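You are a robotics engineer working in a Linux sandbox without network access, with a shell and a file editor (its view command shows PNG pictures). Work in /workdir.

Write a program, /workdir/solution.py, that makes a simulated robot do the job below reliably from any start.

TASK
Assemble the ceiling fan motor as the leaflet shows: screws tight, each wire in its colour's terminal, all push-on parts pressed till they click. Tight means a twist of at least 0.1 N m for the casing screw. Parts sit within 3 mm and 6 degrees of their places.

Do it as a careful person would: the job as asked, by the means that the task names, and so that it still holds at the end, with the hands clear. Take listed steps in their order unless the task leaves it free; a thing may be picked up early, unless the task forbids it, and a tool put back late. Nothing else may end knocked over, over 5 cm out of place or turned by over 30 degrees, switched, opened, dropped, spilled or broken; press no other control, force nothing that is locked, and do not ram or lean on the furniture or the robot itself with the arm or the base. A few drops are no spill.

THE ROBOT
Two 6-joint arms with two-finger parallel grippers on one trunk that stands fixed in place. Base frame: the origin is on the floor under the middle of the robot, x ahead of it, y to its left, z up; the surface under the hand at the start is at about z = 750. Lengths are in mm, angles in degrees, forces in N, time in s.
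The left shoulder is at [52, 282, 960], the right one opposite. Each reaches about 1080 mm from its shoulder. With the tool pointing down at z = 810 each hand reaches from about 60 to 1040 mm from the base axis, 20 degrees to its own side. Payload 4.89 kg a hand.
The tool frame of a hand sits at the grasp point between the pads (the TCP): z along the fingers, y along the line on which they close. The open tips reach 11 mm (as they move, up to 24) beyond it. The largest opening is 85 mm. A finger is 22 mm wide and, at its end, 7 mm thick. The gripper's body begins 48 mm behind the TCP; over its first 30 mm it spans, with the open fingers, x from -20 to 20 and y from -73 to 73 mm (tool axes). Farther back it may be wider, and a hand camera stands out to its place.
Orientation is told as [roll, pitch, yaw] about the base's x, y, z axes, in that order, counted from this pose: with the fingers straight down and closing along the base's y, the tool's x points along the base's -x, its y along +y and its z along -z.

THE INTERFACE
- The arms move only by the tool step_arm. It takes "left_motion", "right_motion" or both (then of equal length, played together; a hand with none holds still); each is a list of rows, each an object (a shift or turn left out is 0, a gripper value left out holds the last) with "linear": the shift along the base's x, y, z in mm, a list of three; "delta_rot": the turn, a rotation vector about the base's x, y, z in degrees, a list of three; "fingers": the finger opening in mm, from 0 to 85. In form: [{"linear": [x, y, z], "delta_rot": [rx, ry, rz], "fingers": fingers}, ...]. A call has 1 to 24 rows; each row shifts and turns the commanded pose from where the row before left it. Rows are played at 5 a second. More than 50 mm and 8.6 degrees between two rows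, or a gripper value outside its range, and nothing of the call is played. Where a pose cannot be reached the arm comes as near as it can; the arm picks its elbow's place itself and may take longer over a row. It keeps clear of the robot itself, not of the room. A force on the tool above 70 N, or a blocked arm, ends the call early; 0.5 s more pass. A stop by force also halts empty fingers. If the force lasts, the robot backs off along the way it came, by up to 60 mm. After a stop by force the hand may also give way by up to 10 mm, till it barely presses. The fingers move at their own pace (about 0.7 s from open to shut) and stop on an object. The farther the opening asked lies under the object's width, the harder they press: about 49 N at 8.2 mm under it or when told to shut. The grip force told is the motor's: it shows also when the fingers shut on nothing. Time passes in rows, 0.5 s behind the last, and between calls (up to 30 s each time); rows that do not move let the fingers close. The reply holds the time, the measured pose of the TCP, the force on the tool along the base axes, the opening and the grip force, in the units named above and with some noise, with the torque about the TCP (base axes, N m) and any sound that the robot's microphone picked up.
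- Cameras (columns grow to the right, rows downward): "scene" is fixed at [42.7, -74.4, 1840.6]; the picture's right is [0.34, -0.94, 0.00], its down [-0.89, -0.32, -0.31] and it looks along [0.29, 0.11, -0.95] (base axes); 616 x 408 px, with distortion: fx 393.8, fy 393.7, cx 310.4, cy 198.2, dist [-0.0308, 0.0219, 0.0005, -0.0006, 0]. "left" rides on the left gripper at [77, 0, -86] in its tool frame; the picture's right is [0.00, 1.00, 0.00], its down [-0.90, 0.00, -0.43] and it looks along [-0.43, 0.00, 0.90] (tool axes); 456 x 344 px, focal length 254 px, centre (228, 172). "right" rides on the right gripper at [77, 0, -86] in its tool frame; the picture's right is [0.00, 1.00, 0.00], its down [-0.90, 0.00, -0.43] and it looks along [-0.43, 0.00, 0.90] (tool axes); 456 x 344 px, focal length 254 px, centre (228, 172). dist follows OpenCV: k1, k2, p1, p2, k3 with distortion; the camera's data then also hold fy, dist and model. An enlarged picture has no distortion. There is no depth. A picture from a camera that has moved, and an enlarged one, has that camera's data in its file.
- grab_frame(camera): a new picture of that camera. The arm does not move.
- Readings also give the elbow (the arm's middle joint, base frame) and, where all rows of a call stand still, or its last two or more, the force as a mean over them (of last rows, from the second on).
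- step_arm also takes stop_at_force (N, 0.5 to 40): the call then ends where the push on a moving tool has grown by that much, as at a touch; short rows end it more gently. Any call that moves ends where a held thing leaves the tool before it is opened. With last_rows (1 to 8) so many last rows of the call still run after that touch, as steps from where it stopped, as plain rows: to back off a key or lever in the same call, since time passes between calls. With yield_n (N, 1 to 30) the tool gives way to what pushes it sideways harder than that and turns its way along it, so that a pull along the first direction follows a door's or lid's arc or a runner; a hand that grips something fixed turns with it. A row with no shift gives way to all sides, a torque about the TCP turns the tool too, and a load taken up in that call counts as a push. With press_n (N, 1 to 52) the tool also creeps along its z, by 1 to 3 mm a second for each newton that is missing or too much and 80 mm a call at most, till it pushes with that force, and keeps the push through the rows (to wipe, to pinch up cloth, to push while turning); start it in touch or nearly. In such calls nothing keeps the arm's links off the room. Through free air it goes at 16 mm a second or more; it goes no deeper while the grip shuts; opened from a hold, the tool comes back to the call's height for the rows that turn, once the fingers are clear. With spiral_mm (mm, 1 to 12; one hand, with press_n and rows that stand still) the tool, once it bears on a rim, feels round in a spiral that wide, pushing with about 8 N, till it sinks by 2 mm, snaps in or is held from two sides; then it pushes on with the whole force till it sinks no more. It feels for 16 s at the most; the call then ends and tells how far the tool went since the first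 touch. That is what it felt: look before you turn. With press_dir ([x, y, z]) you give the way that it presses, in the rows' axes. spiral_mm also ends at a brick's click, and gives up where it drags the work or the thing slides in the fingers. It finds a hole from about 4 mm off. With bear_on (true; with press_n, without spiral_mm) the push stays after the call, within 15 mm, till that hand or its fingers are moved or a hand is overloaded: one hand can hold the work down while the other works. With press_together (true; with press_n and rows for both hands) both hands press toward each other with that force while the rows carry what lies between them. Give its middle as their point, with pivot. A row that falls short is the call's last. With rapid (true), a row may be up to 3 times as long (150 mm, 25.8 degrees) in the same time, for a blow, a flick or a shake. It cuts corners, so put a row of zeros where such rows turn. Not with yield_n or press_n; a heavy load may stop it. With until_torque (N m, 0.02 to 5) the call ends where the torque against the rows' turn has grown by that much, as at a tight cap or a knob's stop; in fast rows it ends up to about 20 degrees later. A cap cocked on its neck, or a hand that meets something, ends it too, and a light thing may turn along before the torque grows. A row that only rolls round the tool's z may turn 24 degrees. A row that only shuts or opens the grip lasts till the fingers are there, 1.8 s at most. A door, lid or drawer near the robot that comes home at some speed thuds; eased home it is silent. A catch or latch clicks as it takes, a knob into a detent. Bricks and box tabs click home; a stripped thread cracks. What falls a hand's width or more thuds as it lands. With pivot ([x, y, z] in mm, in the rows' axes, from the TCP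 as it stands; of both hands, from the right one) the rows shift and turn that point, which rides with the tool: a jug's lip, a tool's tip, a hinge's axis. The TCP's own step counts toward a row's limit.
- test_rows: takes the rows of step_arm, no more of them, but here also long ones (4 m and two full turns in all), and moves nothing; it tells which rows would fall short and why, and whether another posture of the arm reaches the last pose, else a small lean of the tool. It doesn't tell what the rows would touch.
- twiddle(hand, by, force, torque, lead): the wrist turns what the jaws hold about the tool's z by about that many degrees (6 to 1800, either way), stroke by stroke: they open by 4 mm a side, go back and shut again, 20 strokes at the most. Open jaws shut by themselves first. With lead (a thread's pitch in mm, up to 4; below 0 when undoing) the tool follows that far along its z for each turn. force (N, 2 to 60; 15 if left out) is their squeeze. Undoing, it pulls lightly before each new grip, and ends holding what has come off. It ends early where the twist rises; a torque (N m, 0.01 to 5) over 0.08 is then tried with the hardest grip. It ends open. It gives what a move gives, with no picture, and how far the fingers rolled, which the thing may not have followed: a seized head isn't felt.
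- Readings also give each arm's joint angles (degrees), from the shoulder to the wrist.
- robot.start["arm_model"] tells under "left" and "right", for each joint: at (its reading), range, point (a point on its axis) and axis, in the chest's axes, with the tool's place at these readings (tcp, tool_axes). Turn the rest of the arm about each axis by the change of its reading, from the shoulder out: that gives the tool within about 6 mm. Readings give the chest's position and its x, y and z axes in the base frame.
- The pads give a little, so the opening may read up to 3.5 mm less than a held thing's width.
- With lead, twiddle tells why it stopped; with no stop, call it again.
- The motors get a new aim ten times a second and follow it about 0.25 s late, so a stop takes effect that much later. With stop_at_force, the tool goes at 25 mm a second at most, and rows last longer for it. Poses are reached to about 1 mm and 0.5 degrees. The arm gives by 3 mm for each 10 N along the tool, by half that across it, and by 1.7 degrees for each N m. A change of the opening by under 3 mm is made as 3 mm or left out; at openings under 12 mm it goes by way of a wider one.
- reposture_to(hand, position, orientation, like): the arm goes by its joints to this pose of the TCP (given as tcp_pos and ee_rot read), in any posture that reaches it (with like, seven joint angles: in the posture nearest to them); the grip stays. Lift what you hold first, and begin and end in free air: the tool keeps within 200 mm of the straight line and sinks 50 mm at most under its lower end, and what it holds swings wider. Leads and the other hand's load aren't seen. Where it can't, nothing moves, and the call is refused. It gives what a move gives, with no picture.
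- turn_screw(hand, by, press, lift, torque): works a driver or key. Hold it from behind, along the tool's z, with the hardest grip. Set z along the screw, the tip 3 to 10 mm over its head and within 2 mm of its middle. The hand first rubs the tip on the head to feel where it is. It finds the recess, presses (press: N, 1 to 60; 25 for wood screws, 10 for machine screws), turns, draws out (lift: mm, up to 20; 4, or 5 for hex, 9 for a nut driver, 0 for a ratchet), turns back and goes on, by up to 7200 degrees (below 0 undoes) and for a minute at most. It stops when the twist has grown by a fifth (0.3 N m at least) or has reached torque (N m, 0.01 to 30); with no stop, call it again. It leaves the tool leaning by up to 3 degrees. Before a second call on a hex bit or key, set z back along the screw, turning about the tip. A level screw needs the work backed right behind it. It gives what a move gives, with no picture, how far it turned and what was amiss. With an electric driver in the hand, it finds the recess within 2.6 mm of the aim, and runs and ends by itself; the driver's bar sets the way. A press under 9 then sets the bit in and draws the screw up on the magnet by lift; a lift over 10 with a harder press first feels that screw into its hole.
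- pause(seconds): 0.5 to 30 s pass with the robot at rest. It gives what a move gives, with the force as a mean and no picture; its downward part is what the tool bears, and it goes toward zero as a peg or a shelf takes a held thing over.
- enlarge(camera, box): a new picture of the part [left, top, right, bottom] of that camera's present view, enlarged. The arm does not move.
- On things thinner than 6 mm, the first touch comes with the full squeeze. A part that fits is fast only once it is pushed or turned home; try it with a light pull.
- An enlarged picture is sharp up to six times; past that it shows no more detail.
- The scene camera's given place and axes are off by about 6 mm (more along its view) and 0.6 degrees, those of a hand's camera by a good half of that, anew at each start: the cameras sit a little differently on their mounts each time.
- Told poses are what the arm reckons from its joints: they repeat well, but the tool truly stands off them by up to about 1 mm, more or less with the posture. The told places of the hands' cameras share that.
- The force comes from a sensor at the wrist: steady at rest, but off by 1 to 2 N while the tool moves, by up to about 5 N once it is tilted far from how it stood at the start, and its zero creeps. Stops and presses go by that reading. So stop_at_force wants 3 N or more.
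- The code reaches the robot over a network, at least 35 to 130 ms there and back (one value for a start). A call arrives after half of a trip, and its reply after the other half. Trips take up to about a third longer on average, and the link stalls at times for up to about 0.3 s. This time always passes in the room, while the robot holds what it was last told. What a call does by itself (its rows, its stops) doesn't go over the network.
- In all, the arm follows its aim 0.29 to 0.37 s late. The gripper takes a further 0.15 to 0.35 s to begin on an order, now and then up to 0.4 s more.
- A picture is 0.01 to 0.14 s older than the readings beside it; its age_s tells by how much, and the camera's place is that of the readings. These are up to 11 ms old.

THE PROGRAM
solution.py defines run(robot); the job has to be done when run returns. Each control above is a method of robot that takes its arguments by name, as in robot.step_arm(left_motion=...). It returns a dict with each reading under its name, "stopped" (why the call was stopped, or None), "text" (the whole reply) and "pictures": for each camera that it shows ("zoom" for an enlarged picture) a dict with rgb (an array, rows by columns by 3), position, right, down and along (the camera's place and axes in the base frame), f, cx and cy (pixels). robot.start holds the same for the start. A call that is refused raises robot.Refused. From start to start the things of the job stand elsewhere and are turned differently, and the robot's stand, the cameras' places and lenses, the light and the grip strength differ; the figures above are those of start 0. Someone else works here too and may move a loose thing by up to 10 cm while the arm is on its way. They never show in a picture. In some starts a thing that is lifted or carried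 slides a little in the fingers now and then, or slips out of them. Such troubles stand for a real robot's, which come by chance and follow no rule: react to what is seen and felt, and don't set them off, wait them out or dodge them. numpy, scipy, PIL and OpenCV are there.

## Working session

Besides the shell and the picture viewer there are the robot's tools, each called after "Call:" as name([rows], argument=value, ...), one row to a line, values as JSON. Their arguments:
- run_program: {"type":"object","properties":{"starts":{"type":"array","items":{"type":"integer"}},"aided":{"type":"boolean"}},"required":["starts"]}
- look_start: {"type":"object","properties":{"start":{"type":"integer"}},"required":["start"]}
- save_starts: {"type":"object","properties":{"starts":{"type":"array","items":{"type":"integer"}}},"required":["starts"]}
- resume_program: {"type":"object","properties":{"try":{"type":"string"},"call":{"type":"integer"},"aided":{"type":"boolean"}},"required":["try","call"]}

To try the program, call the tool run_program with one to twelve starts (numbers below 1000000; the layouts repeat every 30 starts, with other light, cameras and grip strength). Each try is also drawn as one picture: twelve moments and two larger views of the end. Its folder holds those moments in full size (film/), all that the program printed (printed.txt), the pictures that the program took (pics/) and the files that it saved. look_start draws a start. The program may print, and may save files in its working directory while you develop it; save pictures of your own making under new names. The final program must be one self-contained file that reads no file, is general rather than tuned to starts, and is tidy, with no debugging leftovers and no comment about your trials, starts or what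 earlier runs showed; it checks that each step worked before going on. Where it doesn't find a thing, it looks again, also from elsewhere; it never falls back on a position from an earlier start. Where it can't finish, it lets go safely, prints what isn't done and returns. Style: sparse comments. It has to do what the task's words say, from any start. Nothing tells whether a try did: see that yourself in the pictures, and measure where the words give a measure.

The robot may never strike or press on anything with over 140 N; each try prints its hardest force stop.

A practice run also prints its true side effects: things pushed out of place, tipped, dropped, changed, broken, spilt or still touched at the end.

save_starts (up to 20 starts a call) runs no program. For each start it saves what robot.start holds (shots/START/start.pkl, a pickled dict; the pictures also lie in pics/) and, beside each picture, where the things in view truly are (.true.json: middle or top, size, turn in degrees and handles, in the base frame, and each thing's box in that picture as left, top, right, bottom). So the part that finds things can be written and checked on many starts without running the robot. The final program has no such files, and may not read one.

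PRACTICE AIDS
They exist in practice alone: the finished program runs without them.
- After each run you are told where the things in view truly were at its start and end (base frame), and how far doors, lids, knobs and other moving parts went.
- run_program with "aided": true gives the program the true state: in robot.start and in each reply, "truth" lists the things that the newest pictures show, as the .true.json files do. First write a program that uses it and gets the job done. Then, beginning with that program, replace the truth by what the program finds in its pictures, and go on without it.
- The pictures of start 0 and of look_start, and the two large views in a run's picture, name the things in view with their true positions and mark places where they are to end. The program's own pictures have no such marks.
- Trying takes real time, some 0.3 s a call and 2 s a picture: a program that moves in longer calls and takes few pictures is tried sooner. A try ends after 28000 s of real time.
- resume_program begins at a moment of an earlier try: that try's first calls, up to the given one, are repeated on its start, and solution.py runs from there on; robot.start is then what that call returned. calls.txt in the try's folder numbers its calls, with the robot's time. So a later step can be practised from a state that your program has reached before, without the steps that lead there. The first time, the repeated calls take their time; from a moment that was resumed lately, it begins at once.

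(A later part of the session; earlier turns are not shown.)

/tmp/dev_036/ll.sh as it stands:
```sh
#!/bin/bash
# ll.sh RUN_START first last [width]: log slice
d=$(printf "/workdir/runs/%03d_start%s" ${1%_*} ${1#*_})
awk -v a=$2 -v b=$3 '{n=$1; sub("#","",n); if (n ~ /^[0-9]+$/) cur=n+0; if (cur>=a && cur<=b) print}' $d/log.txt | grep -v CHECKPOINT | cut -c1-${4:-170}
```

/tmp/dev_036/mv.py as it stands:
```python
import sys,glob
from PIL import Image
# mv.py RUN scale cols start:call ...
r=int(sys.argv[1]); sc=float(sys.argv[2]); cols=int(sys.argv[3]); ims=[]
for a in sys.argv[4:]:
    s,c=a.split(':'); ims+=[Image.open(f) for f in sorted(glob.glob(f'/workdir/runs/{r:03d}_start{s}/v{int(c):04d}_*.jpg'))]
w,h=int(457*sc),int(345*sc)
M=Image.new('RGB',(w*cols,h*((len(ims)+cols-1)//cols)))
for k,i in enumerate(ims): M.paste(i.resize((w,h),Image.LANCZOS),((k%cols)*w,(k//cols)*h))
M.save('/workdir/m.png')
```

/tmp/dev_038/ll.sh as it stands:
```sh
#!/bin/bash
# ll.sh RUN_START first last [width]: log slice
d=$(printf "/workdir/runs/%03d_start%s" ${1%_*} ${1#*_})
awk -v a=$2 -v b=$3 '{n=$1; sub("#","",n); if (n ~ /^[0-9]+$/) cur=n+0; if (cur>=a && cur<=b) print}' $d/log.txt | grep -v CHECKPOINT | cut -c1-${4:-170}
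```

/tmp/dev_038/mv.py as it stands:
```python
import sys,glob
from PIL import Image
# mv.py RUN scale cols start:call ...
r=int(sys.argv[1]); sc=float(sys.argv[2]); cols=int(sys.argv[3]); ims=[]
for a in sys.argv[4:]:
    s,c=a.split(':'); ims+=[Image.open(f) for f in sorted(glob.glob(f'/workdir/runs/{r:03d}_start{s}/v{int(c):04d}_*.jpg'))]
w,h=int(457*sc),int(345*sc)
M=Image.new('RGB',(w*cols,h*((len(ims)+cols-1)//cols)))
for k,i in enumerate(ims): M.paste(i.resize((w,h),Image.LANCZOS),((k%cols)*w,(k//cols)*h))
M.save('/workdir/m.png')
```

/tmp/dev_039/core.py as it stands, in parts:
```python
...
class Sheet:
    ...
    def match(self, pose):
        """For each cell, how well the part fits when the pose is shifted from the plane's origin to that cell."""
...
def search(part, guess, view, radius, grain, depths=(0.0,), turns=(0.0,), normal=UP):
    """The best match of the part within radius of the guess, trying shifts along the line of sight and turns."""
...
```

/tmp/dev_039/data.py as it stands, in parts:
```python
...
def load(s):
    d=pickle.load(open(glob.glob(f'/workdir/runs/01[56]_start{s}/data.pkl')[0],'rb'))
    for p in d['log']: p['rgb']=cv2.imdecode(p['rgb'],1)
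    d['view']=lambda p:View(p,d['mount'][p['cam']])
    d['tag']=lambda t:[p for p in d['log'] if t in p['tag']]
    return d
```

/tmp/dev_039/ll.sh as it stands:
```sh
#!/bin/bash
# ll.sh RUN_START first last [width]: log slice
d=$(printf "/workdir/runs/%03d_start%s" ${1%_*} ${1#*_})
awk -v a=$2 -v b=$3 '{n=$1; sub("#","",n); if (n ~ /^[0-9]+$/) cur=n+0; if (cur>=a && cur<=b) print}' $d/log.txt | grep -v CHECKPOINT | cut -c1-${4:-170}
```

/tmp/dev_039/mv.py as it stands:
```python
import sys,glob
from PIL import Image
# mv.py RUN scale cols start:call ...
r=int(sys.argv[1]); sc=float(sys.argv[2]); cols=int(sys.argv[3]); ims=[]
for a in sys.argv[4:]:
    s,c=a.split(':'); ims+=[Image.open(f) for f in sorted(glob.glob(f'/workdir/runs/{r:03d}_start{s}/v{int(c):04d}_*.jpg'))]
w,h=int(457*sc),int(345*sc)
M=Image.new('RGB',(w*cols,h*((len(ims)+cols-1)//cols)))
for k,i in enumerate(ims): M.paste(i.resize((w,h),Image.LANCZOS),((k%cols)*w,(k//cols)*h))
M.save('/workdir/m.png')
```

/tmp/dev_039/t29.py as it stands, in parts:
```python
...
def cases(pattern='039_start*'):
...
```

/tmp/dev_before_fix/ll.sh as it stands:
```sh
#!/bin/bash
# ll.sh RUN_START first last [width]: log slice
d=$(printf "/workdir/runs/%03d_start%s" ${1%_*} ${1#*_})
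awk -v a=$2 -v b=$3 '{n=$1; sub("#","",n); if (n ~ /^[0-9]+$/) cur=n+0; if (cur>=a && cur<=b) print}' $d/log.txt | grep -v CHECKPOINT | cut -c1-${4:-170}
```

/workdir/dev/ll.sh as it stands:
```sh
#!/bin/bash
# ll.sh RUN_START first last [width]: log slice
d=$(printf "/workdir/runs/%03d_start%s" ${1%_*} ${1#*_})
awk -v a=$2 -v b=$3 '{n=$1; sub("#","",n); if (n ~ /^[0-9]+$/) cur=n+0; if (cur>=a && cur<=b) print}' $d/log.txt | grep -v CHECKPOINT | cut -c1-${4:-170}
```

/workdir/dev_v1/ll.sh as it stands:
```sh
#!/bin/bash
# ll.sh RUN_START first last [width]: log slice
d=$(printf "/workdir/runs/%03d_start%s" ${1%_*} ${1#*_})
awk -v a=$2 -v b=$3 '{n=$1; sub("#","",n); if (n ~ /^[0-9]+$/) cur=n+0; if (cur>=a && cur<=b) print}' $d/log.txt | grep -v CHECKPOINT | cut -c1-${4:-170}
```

```bash
cd /workdir && cat > dev/t31.py <<'E'
import re,glob,collections,sys,numpy as np
D=collections.defaultdict(list)
for lg in sorted(glob.glob(f'/workdir/runs/{sys.argv[1]}_start*/log.txt')):
    if any(k in lg for k in ('039_start152','039_start162','039_start169','039_start154')): continue
    step=None
    for l in open(lg):
        m=re.match(r'#\d+ t\d+ STEP \d+ (.*)',l)
        if m: step=m[1].split()[-1] if 'wire' in m[1] else m[1]
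        m=re.match(r'#\d+ t\d+ (insert|spiral|let go) ([-\d.]+)',l)
        if m: D[step,m[1]].append(float(m[2]))
        m=re.match(r'#\d+ t\d+ thumb (\d) ([-\d.]+)',l)
        if m: D[step,'thumb'+m[1]].append(float(m[2]))
for k,v in D.items():
    v=sorted(v); print(k,len(v),*(v if len(v)<12 else v[:3]+['..',np.median(v).round(1),'..']+v[-8:]))
E
python3 dev/t31.py '03[689]'
```

```text
('red bearing', 'insert') 26 0.47 0.61 0.93 .. 1.5 .. 1.86 1.86 2.11 2.15 2.21 2.25 3.76 3.82
('red bearing', 'let go') 26 0.47 0.61 0.93 .. 1.5 .. 1.86 1.86 2.11 2.15 2.21 2.25 3.76 3.82
('red bearing', 'thumb1') 26 -1.48 -1.37 -1.12 .. -0.6 .. -0.37 -0.35 -0.33 -0.28 -0.16 -0.01 0.0 0.13
('rotor', 'insert') 29 -0.58 -0.53 -0.45 .. 0.5 .. 0.8 0.85 1.15 1.2 2.85 9.66 9.93 10.35
('rotor', 'let go') 26 -0.58 -0.53 -0.45 .. 0.4 .. 0.7 0.7 0.74 0.8 0.85 1.15 1.2 2.85
('stator', 'insert') 28 -1.17 -1.14 -0.81 .. -0.2 .. 0.2 0.25 0.34 0.57 0.81 3.37 41.26 48.99
('stator', 'let go') 26 -1.17 -1.14 -0.81 .. -0.2 .. 0.14 0.18 0.2 0.25 0.34 0.57 0.81 3.37
('spacer', 'insert') 25 10.89 10.92 11.02 .. 11.8 .. 12.86 12.95 13.05 13.13 13.16 13.21 13.75 13.95
('spacer', 'let go') 25 10.89 10.92 11.02 .. 11.8 .. 12.86 12.95 13.05 13.13 13.16 13.21 13.75 13.95
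('upper casing', 'insert') 26 -1.39 -1.2 -0.78 .. -0.2 .. 0.11 0.22 0.23 0.28 0.45 0.67 15.07 19.35
('upper casing', 'let go') 25 -1.39 -1.2 -0.78 .. -0.2 .. -0.07 -0.04 0.11 0.22 0.23 0.28 0.45 0.67
('blue bearing', 'insert') 25 0.04 0.08 0.13 .. 0.8 .. 1.12 1.17 1.19 1.25 1.26 1.47 1.79 5.93
('blue bearing', 'let go') 25 0.04 0.08 0.13 .. 0.8 .. 1.1 1.12 1.17 1.19 1.25 1.26 1.47 1.79
('blue bearing', 'thumb1') 25 -1.58 -1.37 -1.22 .. -0.7 .. -0.37 -0.37 -0.28 -0.26 -0.2 -0.05 -0.01 0.18
('screw', 'insert') 74 -1.59 -1.36 -1.16 .. 0.2 .. 3.19 4.2 5.97 6.73 6.74 6.83 8.02 9.71
('screw', 'let go') 74 -5.34 -4.48 -1.59 .. 0.1 .. 0.85 0.94 0.97 1.13 1.18 1.6 3.19 4.2
('stop collar', 'insert') 19 -1.47 -0.59 -0.2 .. 0.5 .. 0.61 0.62 0.82 0.82 0.9 49.64 49.75 50.42
('stop collar', 'let go') 19 -1.47 -0.65 -0.59 .. 0.1 .. 0.33 0.5 0.52 0.61 0.62 0.82 0.82 0.9
('terminal holder', 'insert') 17 4.72 9.63 9.83 .. 11.3 .. 11.42 11.79 11.82 12.1 12.16 12.17 12.33 12.52
('terminal holder', 'let go') 17 -7.77 -2.67 -1.8 .. -0.7 .. -0.58 -0.34 -0.19 -0.18 -0.08 0.23 0.23 3.57
('capacitor', 'insert') 17 2.01 2.3 3.86 .. 6.4 .. 6.95 7.59 7.61 7.83 8.0 8.09 8.63 20.76
('capacitor', 'let go') 17 -13.53 -3.5 -3.47 .. -2.4 .. -2.39 -2.31 -2.01 -1.54 -1.36 -1.23 1.79 4.36
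('wire', 'insert') 61 -7.44 -7.41 -5.22 .. 1.1 .. 6.81 7.03 7.05 7.07 7.12 7.24 7.52 8.45
('wire', 'let go') 48 -10.54 -10.18 -9.24 .. 0.2 .. 0.87 0.93 0.95 1.09 1.1 1.24 1.47 4.77
('rubber cap', 'insert') 15 1.31 1.38 1.51 .. 1.9 .. 1.88 1.93 1.93 2.29 2.31 2.8 3.01 10.92
('rubber cap', 'let go') 15 1.01 1.18 1.51 .. 1.9 .. 1.93 1.93 1.99 2.39 2.71 2.81 3.01 3.41
('rubber cap', 'thumb1') 14 0.48 0.62 1.02 .. 1.4 .. 1.35 1.47 1.48 1.55 1.82 1.9 1.94 2.03
('rotor', 'spiral') 6 5.53 5.57 5.65 5.69 6.36 6.52
('screw', 'spiral') 6 -5.34 -4.48 -0.28 0.12 0.5 0.68
('stop collar', 'spiral') 3 -0.65 -0.55 -0.08
('capacitor', 'thumb1') 1 -0.37
('terminal holder', 'thumb0') 1 -18.56
('capacitor', 'spiral') 1 9.16
('wire', 'spiral') 11 -2.31 4.77 5.54 5.77 5.91 6.34 6.37 6.44 6.62 6.63 6.72
('rubber cap', 'spiral') 1 2.91
('stator', 'spiral') 3 8.66 31.38 41.47
('upper casing', 'spiral') 3 -0.13 4.77 12.62
('blue bearing', 'spiral') 1 0.73
```

```bash
cd /workdir && python3 - <<'E'
import re,glob
for lg in sorted(glob.glob('runs/03[689]_start*/log.txt')):
    if any(k in lg for k in ('039_start152','039_start162','039_start169','039_start154')): continue
    L=[l for l in open(lg) if l.startswith('#')]+['#0 t0 STEP 99 end']
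    out=[]; name=''
    for l in L:
        if 'STEP' in l:
            if any('spiral' in o or 'NOT' in o for o in out): print(lg[5:17],name,' '.join(out)[:330])
            out=[]; name=l.strip().split(' ',3)[0]+' '+l.strip().split(' ',4)[4]
        m=re.search(r'(insert [-\d.]+|spiral [-\d.]+|thumb \d [-\d.]+|NOT HOME|let go [-\d.]+ \d|DROP|slipped|slid )',l)
        if m: out.append(m[1])
E
```

```text
036_start43/ #372 screw insert -0.11 let go -0.11 0 NOT HOME insert 3.19 let go 3.19 0 NOT HOME NOT HOME
036_start45/ #100 rotor slipped insert 9.93 spiral 6.52 spiral 6.36 insert 10.35 spiral 5.65 spiral 5.53 insert 9.66 spiral 5.57 spiral 5.69 insert 0.57 let go 0.57 0
036_start45/ #384 screw insert -0.49 let go -0.49 0 NOT HOME insert 0.48 let go 0.48 0 NOT HOME insert -1.59 let go -1.59 0
036_start45/ #501 screw insert -1.09 let go -1.09 0 NOT HOME insert 8.02 spiral -5.34 let go -5.34 0
036_start45/ #618 screw insert 6.83 spiral -4.48 let go -4.48 0 NOT HOME insert 6.73 spiral -0.28 let go -0.28 0 NOT HOME insert 6.74 spiral 0.68 let go 0.68 0
036_start61/ #787 stop collar insert 49.64 spiral -0.55 let go -0.55 0
038_start121 #398 screw insert 4.20 let go 4.20 0 NOT HOME insert 9.71 spiral 0.50 let go 0.50 0
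038_start121 #873 stop collar insert 49.75 spiral -0.65 let go -0.65 0
038_start127 #308 screw insert 5.97 spiral 0.12 let go 0.12 0
038_start134 #681 stop collar insert 50.42 spiral -0.08 let go -0.08 0
038_start137 #805 capacitor insert 20.76 spiral 9.16 let go 4.36 1
038_start137 #851 red wire insert 5.57 spiral 4.77 let go 4.77 1
038_start137 #881 blue wire insert 7.07 spiral 6.37 insert 6.81 spiral 5.91 insert 6.47 spiral 5.77 insert 7.12 spiral 6.62 insert 7.03 spiral 6.63 insert 6.14 spiral 5.54 insert 7.24 spiral 6.44 insert 7.05 spiral 6.34 insert 7.52 spiral 6.72
038_start138 #969 rubber cap insert 10.92 spiral 2.91 let go 2.81 0 thumb 1 1.94
039_start150 #1178 black wire DROP slipped insert 8.45 spiral -2.31 let go -2.31 1
039_start161 #301 stator DROP slipped insert 41.26 spiral 41.47 insert 48.99 spiral 31.38 spiral 8.66 insert 0.34 let go 0.34 0
039_start161 #476 upper casing DROP slipped insert 19.35 spiral 12.62 spiral 4.77 insert 15.07 spiral -0.13 let go -0.13 0
039_start161 #587 blue bearing DROP slipped insert 5.93 spiral 0.73 let go 0.73 0 thumb 1 -0.01
```

```bash
cd /workdir && dev/ll.sh 39_158 943 950 150; grep -E "^#" runs/039_start158/log.txt | grep "pick terminal" | cut -c1-150;  grep -E "^#|truth (black|red) wire" runs/039_start154/log.txt | cut -c1-140 | grep -A14 -E "DROP (black|red) w" | grep -v "measure\|spot"; python3 dev/mv.py 39 0.75 4 158:942 154:1481
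```

```text
#943 t1399 pick terminal holder right <355.1,-47.5,797.7 t168.1 b101 y-78.2> 23.50 31.50 480.92
  944 R1  p[362.8,-33.2,852.1] r[-0.1,0.0,0.1] F[0.6,0.6,0.8] op85.1 g0 
  945 R12  f=32 p[356.5,-52.7,842.6] r[-0.1,11.8,-80.8] F[0.4,0.8,1.3] op31.5 g0 
  946 R4 stop_at_force=5.0 p[356.7,-54.1,824.9] r[-0.5,12.1,-80.3] F[1.0,0.9,1.2] op31.5 g0 
  947 R2  p[356.5,-52.9,825.9] r[-0.1,11.8,-80.7] F[0.7,0.9,1.3] op31.5 g0 
  948 R2  p[356.2,-53.8,825.0] r[-0.1,11.8,-80.2] F[0.6,1.3,1.3] op31.5 g0 
  949 R14 stop_at_force=4 p[356.5,-52.3,817.6] r[-0.1,11.8,-80.2] F[-0.6,0.4,1.3] op31.5 g0 TOUCH
  950 R1  p[357.4,-58.1,845.5] r[-0.2,12.0,-80.3] F[0.3,1.1,1.2] op31.5 g0 
#950 t1412 TROUBLE Trouble('a finger met something beside the terminal holder')
#919 t1359 pick terminal holder right <304.0,-64.9,790.2 t180.0 b0 y102.0> 23.50 37.50 2.60
#943 t1399 pick terminal holder right <355.1,-47.5,797.7 t168.1 b101 y-78.2> 23.50 31.50 480.92
#962 t1424 pick terminal holder right <354.9,-47.7,797.9 t167.7 b100 y-80.4> 23.50 31.50 611.79
#980 t1448 pick terminal holder right <355.4,-47.6,797.2 t168.3 b100 y-79.3> 23.50 31.50 740.94
#997 t1470 pick terminal holder right <354.9,-47.6,797.7 t167.8 b99 y-82.3> 23.50 31.50 871.49
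#1015 t1492 pick terminal holder right <355.0,-47.7,797.5 t167.8 b99 y-81.4> 23.50 31.50 1001.56
#1031 t1513 pick terminal holder right <355.0,-47.5,797.5 t167.9 b98 y-83.2> 23.50 31.50 1131.77
#1049 t1536 pick terminal holder right <354.7,-47.6,798.1 t167.6 b100 y-79.7> 23.50 31.50 1261.63
#1066 t1558 pick terminal holder right <355.0,-47.5,797.6 t167.8 b99 y-81.2> 23.50 31.50 1391.78
#1180 t1884 DROP red wire 9
#1185 t1894 TROUBLE Trouble('the red wire slipped out')
#1196 t1906 inspect red wire right <505.8,-56.5,765.0 t91.0 b17 y29.2> 0.74
   truth red wire tail [511,-55,766] z[761,770] tilt 90 yaw 107
#1197 t1906 pick red wire right <510.0,-58.8,781.2 t180.0 b0 y-103.0> 61.08 73.08 145.48
#1201 t1919 TROUBLE Trouble('a finger met something beside the red wire')
#1213 t1932 inspect red wire right <506.0,-56.5,764.0 t90.8 b17 y22.0> 0.71
   truth red wire tail [511,-55,766] z[761,770] tilt 90 yaw 107
#1214 t1932 pick red wire right <511.1,-61.0,779.9 t180.0 b0 y-89.9> 65.78 77.78 154.74
#1220 t1947 TROUBLE Trouble('a finger met something beside the red wire')
#1232 t1961 inspect red wire right <506.3,-56.4,763.4 t90.7 b17 y21.6> 0.67
   truth red wire tail [511,-55,766] z[761,770] tilt 90 yaw 107
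```

```bash
cd /workdir && python3 - <<'E'
import pickle,collections
C=pickle.load(open('/tmp/cases.pkl','rb'))
print(collections.Counter(c['name'] for c in C if len(c['scores'])>1))
E
grep -E "^#|truth (black) wire" runs/039_start154/log.txt | cut -c1-140 | awk -F'[# ]' '$2>1470 || /truth/' | grep -v "measure\|spot" | head -24;  dev/ll.sh 39_153 700 716 200
```

```text
Counter({'rotor': 44, 'screw': 16, 'stator': 14, 'upper casing': 14, 'stop collar': 14, 'red bearing': 11, 'blue bearing': 11, 'spacer': 9, 'terminal holder': 6, 'capacitor': 5, 'rubber cap': 4, 'black wire': 3, 'blue wire': 1, 'red wire': 1})
   truth black wire tail [479.0, -270.0, 798.0] z[765.0, 832.0] tilt 0 yaw -90.0
   truth black wire tail [431.0, -254.0, 798.0] z[765.0, 832.0] tilt 0 yaw -93.0
#1481 t2393 inspect black wire right <430.1,-255.0,793.0 t0.3 b21 y0.0> 0.73
   truth black wire tail [431,-254,798] z[765,832] tilt 0 yaw -93
#1482 t2393 pick black wire right <430.2,-254.9,807.0 t180.0 b0 y180.0> 7.30 21.30 5.20
#1488 t2408 TROUBLE Trouble('a finger met something beside the black wire')
#1500 t2423 inspect black wire right <430.3,-254.9,792.3 t0.2 b-21 y0.0> 0.80
   truth black wire tail [431,-254,798] z[765,832] tilt 0 yaw -93
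#1501 t2423 pick black wire right <430.3,-254.9,806.4 t180.0 b0 y165.0> 7.30 21.30 59.59
#1506 t2437 TROUBLE Trouble('a finger met something beside the black wire')
#1518 t2453 inspect black wire right <430.6,-255.0,791.9 t0.3 b10 y0.0> 0.77
   truth black wire tail [431,-254,798] z[765,832] tilt 0 yaw -93
#1519 t2453 pick black wire right <430.6,-254.9,805.9 t180.0 b0 y-165.0> 7.30 21.30 112.88
#1523 t2466 TROUBLE Trouble('a finger met something beside the black wire')
#1535 t2481 inspect black wire right <430.5,-254.9,791.7 t0.3 b13 y-0.0> 0.79
   truth black wire tail [431,-254,798] z[765,832] tilt 0 yaw -93
#1536 t2481 pick black wire right <430.5,-254.9,805.8 t180.0 b0 y150.0> 7.30 21.30 165.93
#1541 t2494 TROUBLE Trouble('a finger met something beside the black wire')
#1553 t2510 inspect black wire right <429.8,-255.0,793.5 t0.2 b4 y0.0> 0.78
   truth black wire tail [431,-254,798] z[765,832] tilt 0 yaw -93
#1554 t2510 pick black wire right <429.9,-255.0,807.5 t180.0 b0 y-150.0> 7.30 21.30 212.77
#1558 t2522 TROUBLE Trouble('a finger met something beside the black wire')
#1570 t2537 inspect black wire right <429.8,-255.0,793.9 t0.1 b-25 y-0.0> 0.77
   truth black wire tail [431,-254,798] z[765,832] tilt 0 yaw -93
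  700 R2  p[619.7,212.8,931.3] r[44.4,-0.2,0.2] F[-0.1,0.3,1.3] op23.6 g0 
  701 R2  p[619.4,213.9,931.3] r[44.1,-0.4,-0.2] F[-0.3,-0.2,0.4] op23.6 g0 
  702 R10 stop_at_force=5.0 p[619.0,227.8,917.6] r[44.1,-0.4,-0.2] F[0.4,0.2,0.2] op23.6 g0 
  703 R1  f=0 p[619.0,227.6,917.3] r[44.3,-0.1,-0.2] F[0.6,0.4,1.4] op10.3 g49 
  704 R1  p[619.0,227.6,917.3] r[44.3,-0.1,-0.2] F[0.1,0.1,1.2] op10.3 g49 
  705 L1  f=17 p[622.8,266.7,907.3] r[0.1,-35.2,-90.2] F[0.8,0.5,-2.3] op16.7 g0 
  706 L5  p[621.5,306.5,966.7] r[-0.2,-35.2,-90.3] F[1.2,1.2,-2.1] op16.7 g0 the left forearm leant on something, up to 36 N hardest press of base, trunk or arm so far: 35 N
  707 L15  p[621.2,306.6,971.0] r[-0.1,-35.1,-90.3] F[0.2,1.2,-2.9] op16.7 g0 the left forearm leant on something, up to 57 N hardest press of base, trunk or arm so far: 46 N stops so far: 1 stopped i
  708 L3  p[621.2,306.6,971.0] r[-0.1,-35.1,-90.3] F[0.4,0.7,-2.3] op16.7 g0 the left forearm leant on something, up to 10 N hardest press of base, trunk or arm so far: 46 N stops so far: 1
#708 t1138 TROUBLE Trouble('the left arm was stopped on its way')
  709 L15  p[619.9,307.2,1033.5] r[-0.1,-34.8,-89.6] F[1.3,0.8,-2.0] op16.7 g0 the left forearm leant on something, up to 26 N hardest press of base, trunk or arm so far: 46 N stops so far: 2 stopped 
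  710 L3  p[619.9,307.1,1033.1] r[-0.1,-34.8,-89.7] F[1.1,0.8,-2.2] op16.7 g0 hardest press of base, trunk or arm so far: 46 N stops so far: 2
#710 t1141 TROUBLE Trouble('the left arm was stopped on its way')
  711 L14  p[430.0,360.5,1440.3] r[-0.2,-0.3,0.2] F[0.5,0.5,-0.2] op16.7 g0 hardest press of base, trunk or arm so far: 46 N stops so far: 2
  712 R16  p[639.6,-200.1,816.9] r[0.0,0.1,-0.1] F[0.2,0.5,-0.2] op10.3 g49 hardest press of base, trunk or arm so far: 46 N stops so far: 2
  713 R14 stop_at_force=5.0 p[640.1,-199.9,802.0] r[0.0,0.1,-0.1] F[-0.5,-0.4,0.4] op10.3 g49 hardest press of base, trunk or arm so far: 46 N stops so far: 2 TOUCH
  714 R1  p[640.1,-199.9,802.1] r[0.0,0.1,-0.1] F[-0.4,-0.5,-0.2] op10.3 g49 hardest press of base, trunk or arm so far: 46 N stops so far: 2
  715 R1  f=18 p[640.1,-199.9,802.4] r[0.0,0.1,-0.1] F[-0.2,-0.1,-0.5] op18.6 g0 hardest press of base, trunk or arm so far: 46 N stops so far: 2
  716 R2  p[639.9,-199.8,819.2] r[0.1,0.1,-0.1] F[0.3,0.3,-1.0] op18.6 g0 hardest press of base, trunk or arm so far: 46 N stops so far: 2
```

```bash
cd /workdir && dev/ll.sh 39_154 1482 1488 170; dev/ll.sh 39_154 1233 1310 170 | grep -v "truth\|measure" | cut -c1-190 | head -70; python3 dev/mv.py 39 0.75 4 154:1196 154:1481
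```

```text
#1482 t2393 pick black wire right <430.2,-254.9,807.0 t180.0 b0 y180.0> 7.30 21.30 5.20
  1483 R1  p[435.8,-258.5,864.3] r[-0.2,-0.3,0.3] F[0.5,0.2,0.2] op85.2 g0 
  1484 R2  f=21 p[430.6,-254.1,864.7] r[0.1,0.2,-0.1] F[0.7,0.0,0.6] op21.7 g0 
  1485 R2  p[430.8,-254.2,864.9] r[0.0,0.1,-0.1] F[0.7,0.4,0.3] op21.7 g0 
  1486 R2  p[432.0,-254.6,864.2] r[0.0,0.1,-0.1] F[0.7,0.7,0.6] op21.7 g0 
  1487 R24 stop_at_force=4 p[432.1,-254.7,823.0] r[0.1,0.2,0.0] F[0.6,0.3,2.1] op21.7 g0 TOUCH
  1488 R2  p[432.0,-254.7,879.9] r[0.1,-0.2,0.0] F[0.2,0.5,-0.1] op21.7 g0 
#1488 t2408 TROUBLE Trouble('a finger met something beside the black wire')
#1233 t1961 pick red wire right <508.7,-66.5,781.2 t180.0 b0 y-103.1> 61.17 73.17 193.67
  1234 R11  f=73 p[509.6,-66.4,817.2] r[0.3,0.1,77.2] F[0.6,1.0,0.8] op73.2 g0 
  1235 R4 stop_at_force=5.0 p[509.3,-66.4,800.1] r[-0.1,-0.2,76.7] F[0.4,0.1,0.7] op73.2 g0 
  1236 R2  p[509.8,-65.1,800.3] r[-0.1,-0.2,77.2] F[0.7,0.6,1.1] op73.2 g0 
  1237 R2  p[509.3,-66.4,799.3] r[0.3,0.1,76.6] F[0.3,0.8,1.5] op73.2 g0 
  1238 R12 stop_at_force=4 p[509.4,-66.4,777.4] r[0.0,-0.1,76.7] F[0.5,0.3,3.0] op73.2 g1 
  1239 R1  f=0 p[511.5,-71.4,785.4] r[0.0,0.1,74.9] F[0.7,-17.5,22.9] op32.5 g44 
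  1240 R1  p[511.6,-71.5,785.4] r[0.0,0.1,74.7] F[-1.0,-18.6,27.3] op31.9 g42 
  1241 R5  p[512.6,-73.8,791.5] r[0.0,0.7,73.9] F[5.5,-5.2,-3.7] op20.8 g48 stopped in row 5 (right hand): the held thing left the tool; the commanded pose is now the mea
  1242 R3  p[513.5,-75.0,791.5] r[-0.1,1.0,73.9] F[8.7,-8.4,-4.0] op20.5 g48 
#1242 t1984 TROUBLE Trouble('the right arm was stopped on its way')
  1243 R19  p[433.1,254.1,826.0] r[0.4,-0.5,-31.3] F[-11.9,-0.1,41.4] op20.8 g48 
  1244 R4  p[440.0,243.4,799.6] r[0.0,0.0,-32.0] F[-5.5,-4.1,37.1] op19.5 g47 
#1244 t1991 TROUBLE Trouble('the right arm fell short')
  1245 R21  p[602.8,-238.6,795.7] r[0.5,-0.8,-32.3] F[4.8,-3.1,28.0] op19.2 g47 
  1246 R2  p[596.8,-234.0,796.0] r[-0.1,-0.2,-31.8] F[3.7,-3.0,14.2] op19.5 g46 
#1246 t1997 TROUBLE Trouble('the right arm fell short')
  1247 R8  p[474.9,-112.5,796.2] r[-0.4,1.2,-32.3] F[0.2,-1.7,3.8] op19.2 g47 
  1248 R3  p[477.9,-113.3,799.7] r[-0.1,0.2,-32.2] F[0.7,0.8,-3.8] op18.9 g47 
  1249 R13 stop_at_force=5.0 p[478.2,-114.3,796.2] r[0.3,0.2,-32.3] F[-0.2,0.3,0.7] op18.9 g46 TOUCH
  1250 R1  p[477.7,-114.4,796.2] r[0.1,0.1,-32.3] F[1.6,1.1,-2.1] op18.9 g47 
  1251 R1  f=27 p[477.7,-114.1,797.0] r[-0.6,0.0,-32.3] F[0.7,0.4,0.2] op27.3 g0 
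  1252 R7  p[477.6,-114.2,857.6] r[-0.6,0.0,-32.3] F[0.2,0.9,0.2] op27.3 g0 
  1254 R1  p[477.4,-114.3,869.1] r[-0.6,0.0,-32.3] F[0.3,0.8,0.4] op27.3 g0 
  1255 R10  f=85 p[556.0,60.3,940.4] r[0.2,0.0,0.0] F[0.1,0.7,0.7] op84.9 g0 
  1257 R5  f=85 p[505.2,60.5,921.4] r[0.2,0.0,0.0] F[0.4,0.6,0.9] op84.9 g0 
  1260 R1  p[505.2,60.5,922.5] r[0.2,0.0,0.0] F[0.5,0.8,0.4] op84.9 g0 
  1261 R15  f=85 p[515.8,101.0,940.6] r[-0.1,0.0,90.2] F[0.1,0.8,0.7] op84.9 g0 
  1263 R5  f=85 p[515.0,49.7,921.1] r[-0.1,0.0,90.1] F[0.8,0.1,0.5] op84.9 g0 
  1266 R24  f=85 p[515.6,19.8,938.8] r[-0.2,-0.1,-90.2] F[0.8,0.9,0.7] op84.9 g0 
  1267 R2  p[515.8,19.7,939.0] r[-0.1,-0.1,-90.1] F[0.8,1.1,0.7] op84.9 g0 
  1269 R5  f=85 p[515.2,70.4,920.9] r[-0.2,-0.1,-90.1] F[0.5,0.7,1.4] op84.9 g0 
#1270 t2032 TROUBLE Miss('the terminal holder is not seen clearly')
  1272 R1  p[515.3,70.1,923.2] r[-0.1,-0.1,-90.1] F[0.8,0.6,0.6] op84.9 g0 
  1273 R15  f=85 p[556.1,60.7,939.9] r[0.0,0.3,-0.2] F[-0.1,0.2,1.1] op84.9 g0 
  1275 R5  f=85 p[504.8,59.4,920.7] r[0.2,-0.2,0.2] F[0.7,0.8,1.4] op84.9 g0 
  1278 R1  p[504.8,59.4,921.8] r[0.2,-0.2,0.2] F[1.0,0.8,0.9] op84.9 g0 
  1279 R15  f=85 p[515.2,100.9,939.9] r[-0.1,0.0,89.9] F[0.3,0.5,0.2] op84.9 g0 
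  1281 R5  f=85 p[515.6,49.3,920.7] r[-0.1,0.0,89.9] F[0.6,0.5,1.0] op84.9 g0 
  1284 R24  f=85 p[515.8,19.0,941.4] r[0.2,-0.1,-89.7] F[0.6,0.4,0.5] op84.9 g0 
  1285 R2  p[516.0,19.3,941.6] r[0.2,-0.1,-89.8] F[0.7,0.7,0.9] op84.9 g0 
  1287 R5  f=85 p[515.2,70.6,921.0] r[0.0,0.2,-89.8] F[0.4,-0.1,1.3] op84.9 g0 
#1288 t2059 TROUBLE Miss('the terminal holder is not seen clearly')
  1290 R1  p[515.2,70.8,922.0] r[0.0,0.2,-89.8] F[0.4,0.4,0.9] op84.9 g0 
  1291 R15  f=85 p[555.8,59.7,940.5] r[0.1,-0.1,-0.3] F[0.2,0.5,0.7] op84.9 g0 
  1293 R5  f=85 p[505.5,60.2,920.8] r[0.1,0.0,0.1] F[0.5,0.5,1.2] op84.9 g0 
  1296 R1  p[505.4,60.2,922.4] r[0.1,-0.1,0.1] F[0.9,0.8,1.1] op84.9 g0 
  1297 R15  f=85 p[515.1,101.1,939.8] r[-0.3,0.0,89.8] F[0.5,0.7,0.5] op84.9 g0 
  1299 R5  f=85 p[515.5,49.5,921.1] r[0.2,0.1,90.3] F[0.3,1.0,1.2] op84.9 g0 
  1302 R24  f=85 p[515.0,19.6,938.9] r[-0.2,0.2,-90.2] F[0.9,1.2,0.4] op84.9 g0 
  1303 R2  p[515.0,19.7,938.8] r[-0.2,0.2,-90.0] F[1.0,1.0,0.7] op84.9 g0 
  1305 R5  f=85 p[515.9,70.5,921.4] r[0.0,-0.3,-90.0] F[1.0,0.5,1.4] op84.9 g0 
#1306 t2087 TROUBLE Miss('the terminal holder is not seen clearly')
#1306 t2087 FAILED Stuck('the terminal holder is not seen clearly')
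  1307 L1  p[430.3,359.8,1439.9] r[-0.2,-0.1,-0.2] F[-0.9,-0.1,0.5] op85.2 g0 
  1308 R19  p[430.9,-359.4,1440.9] r[-0.1,-0.3,-0.2] F[1.1,0.5,1.0] op84.9 g0 
#1309 t2094 STEP 18 blue wire
```

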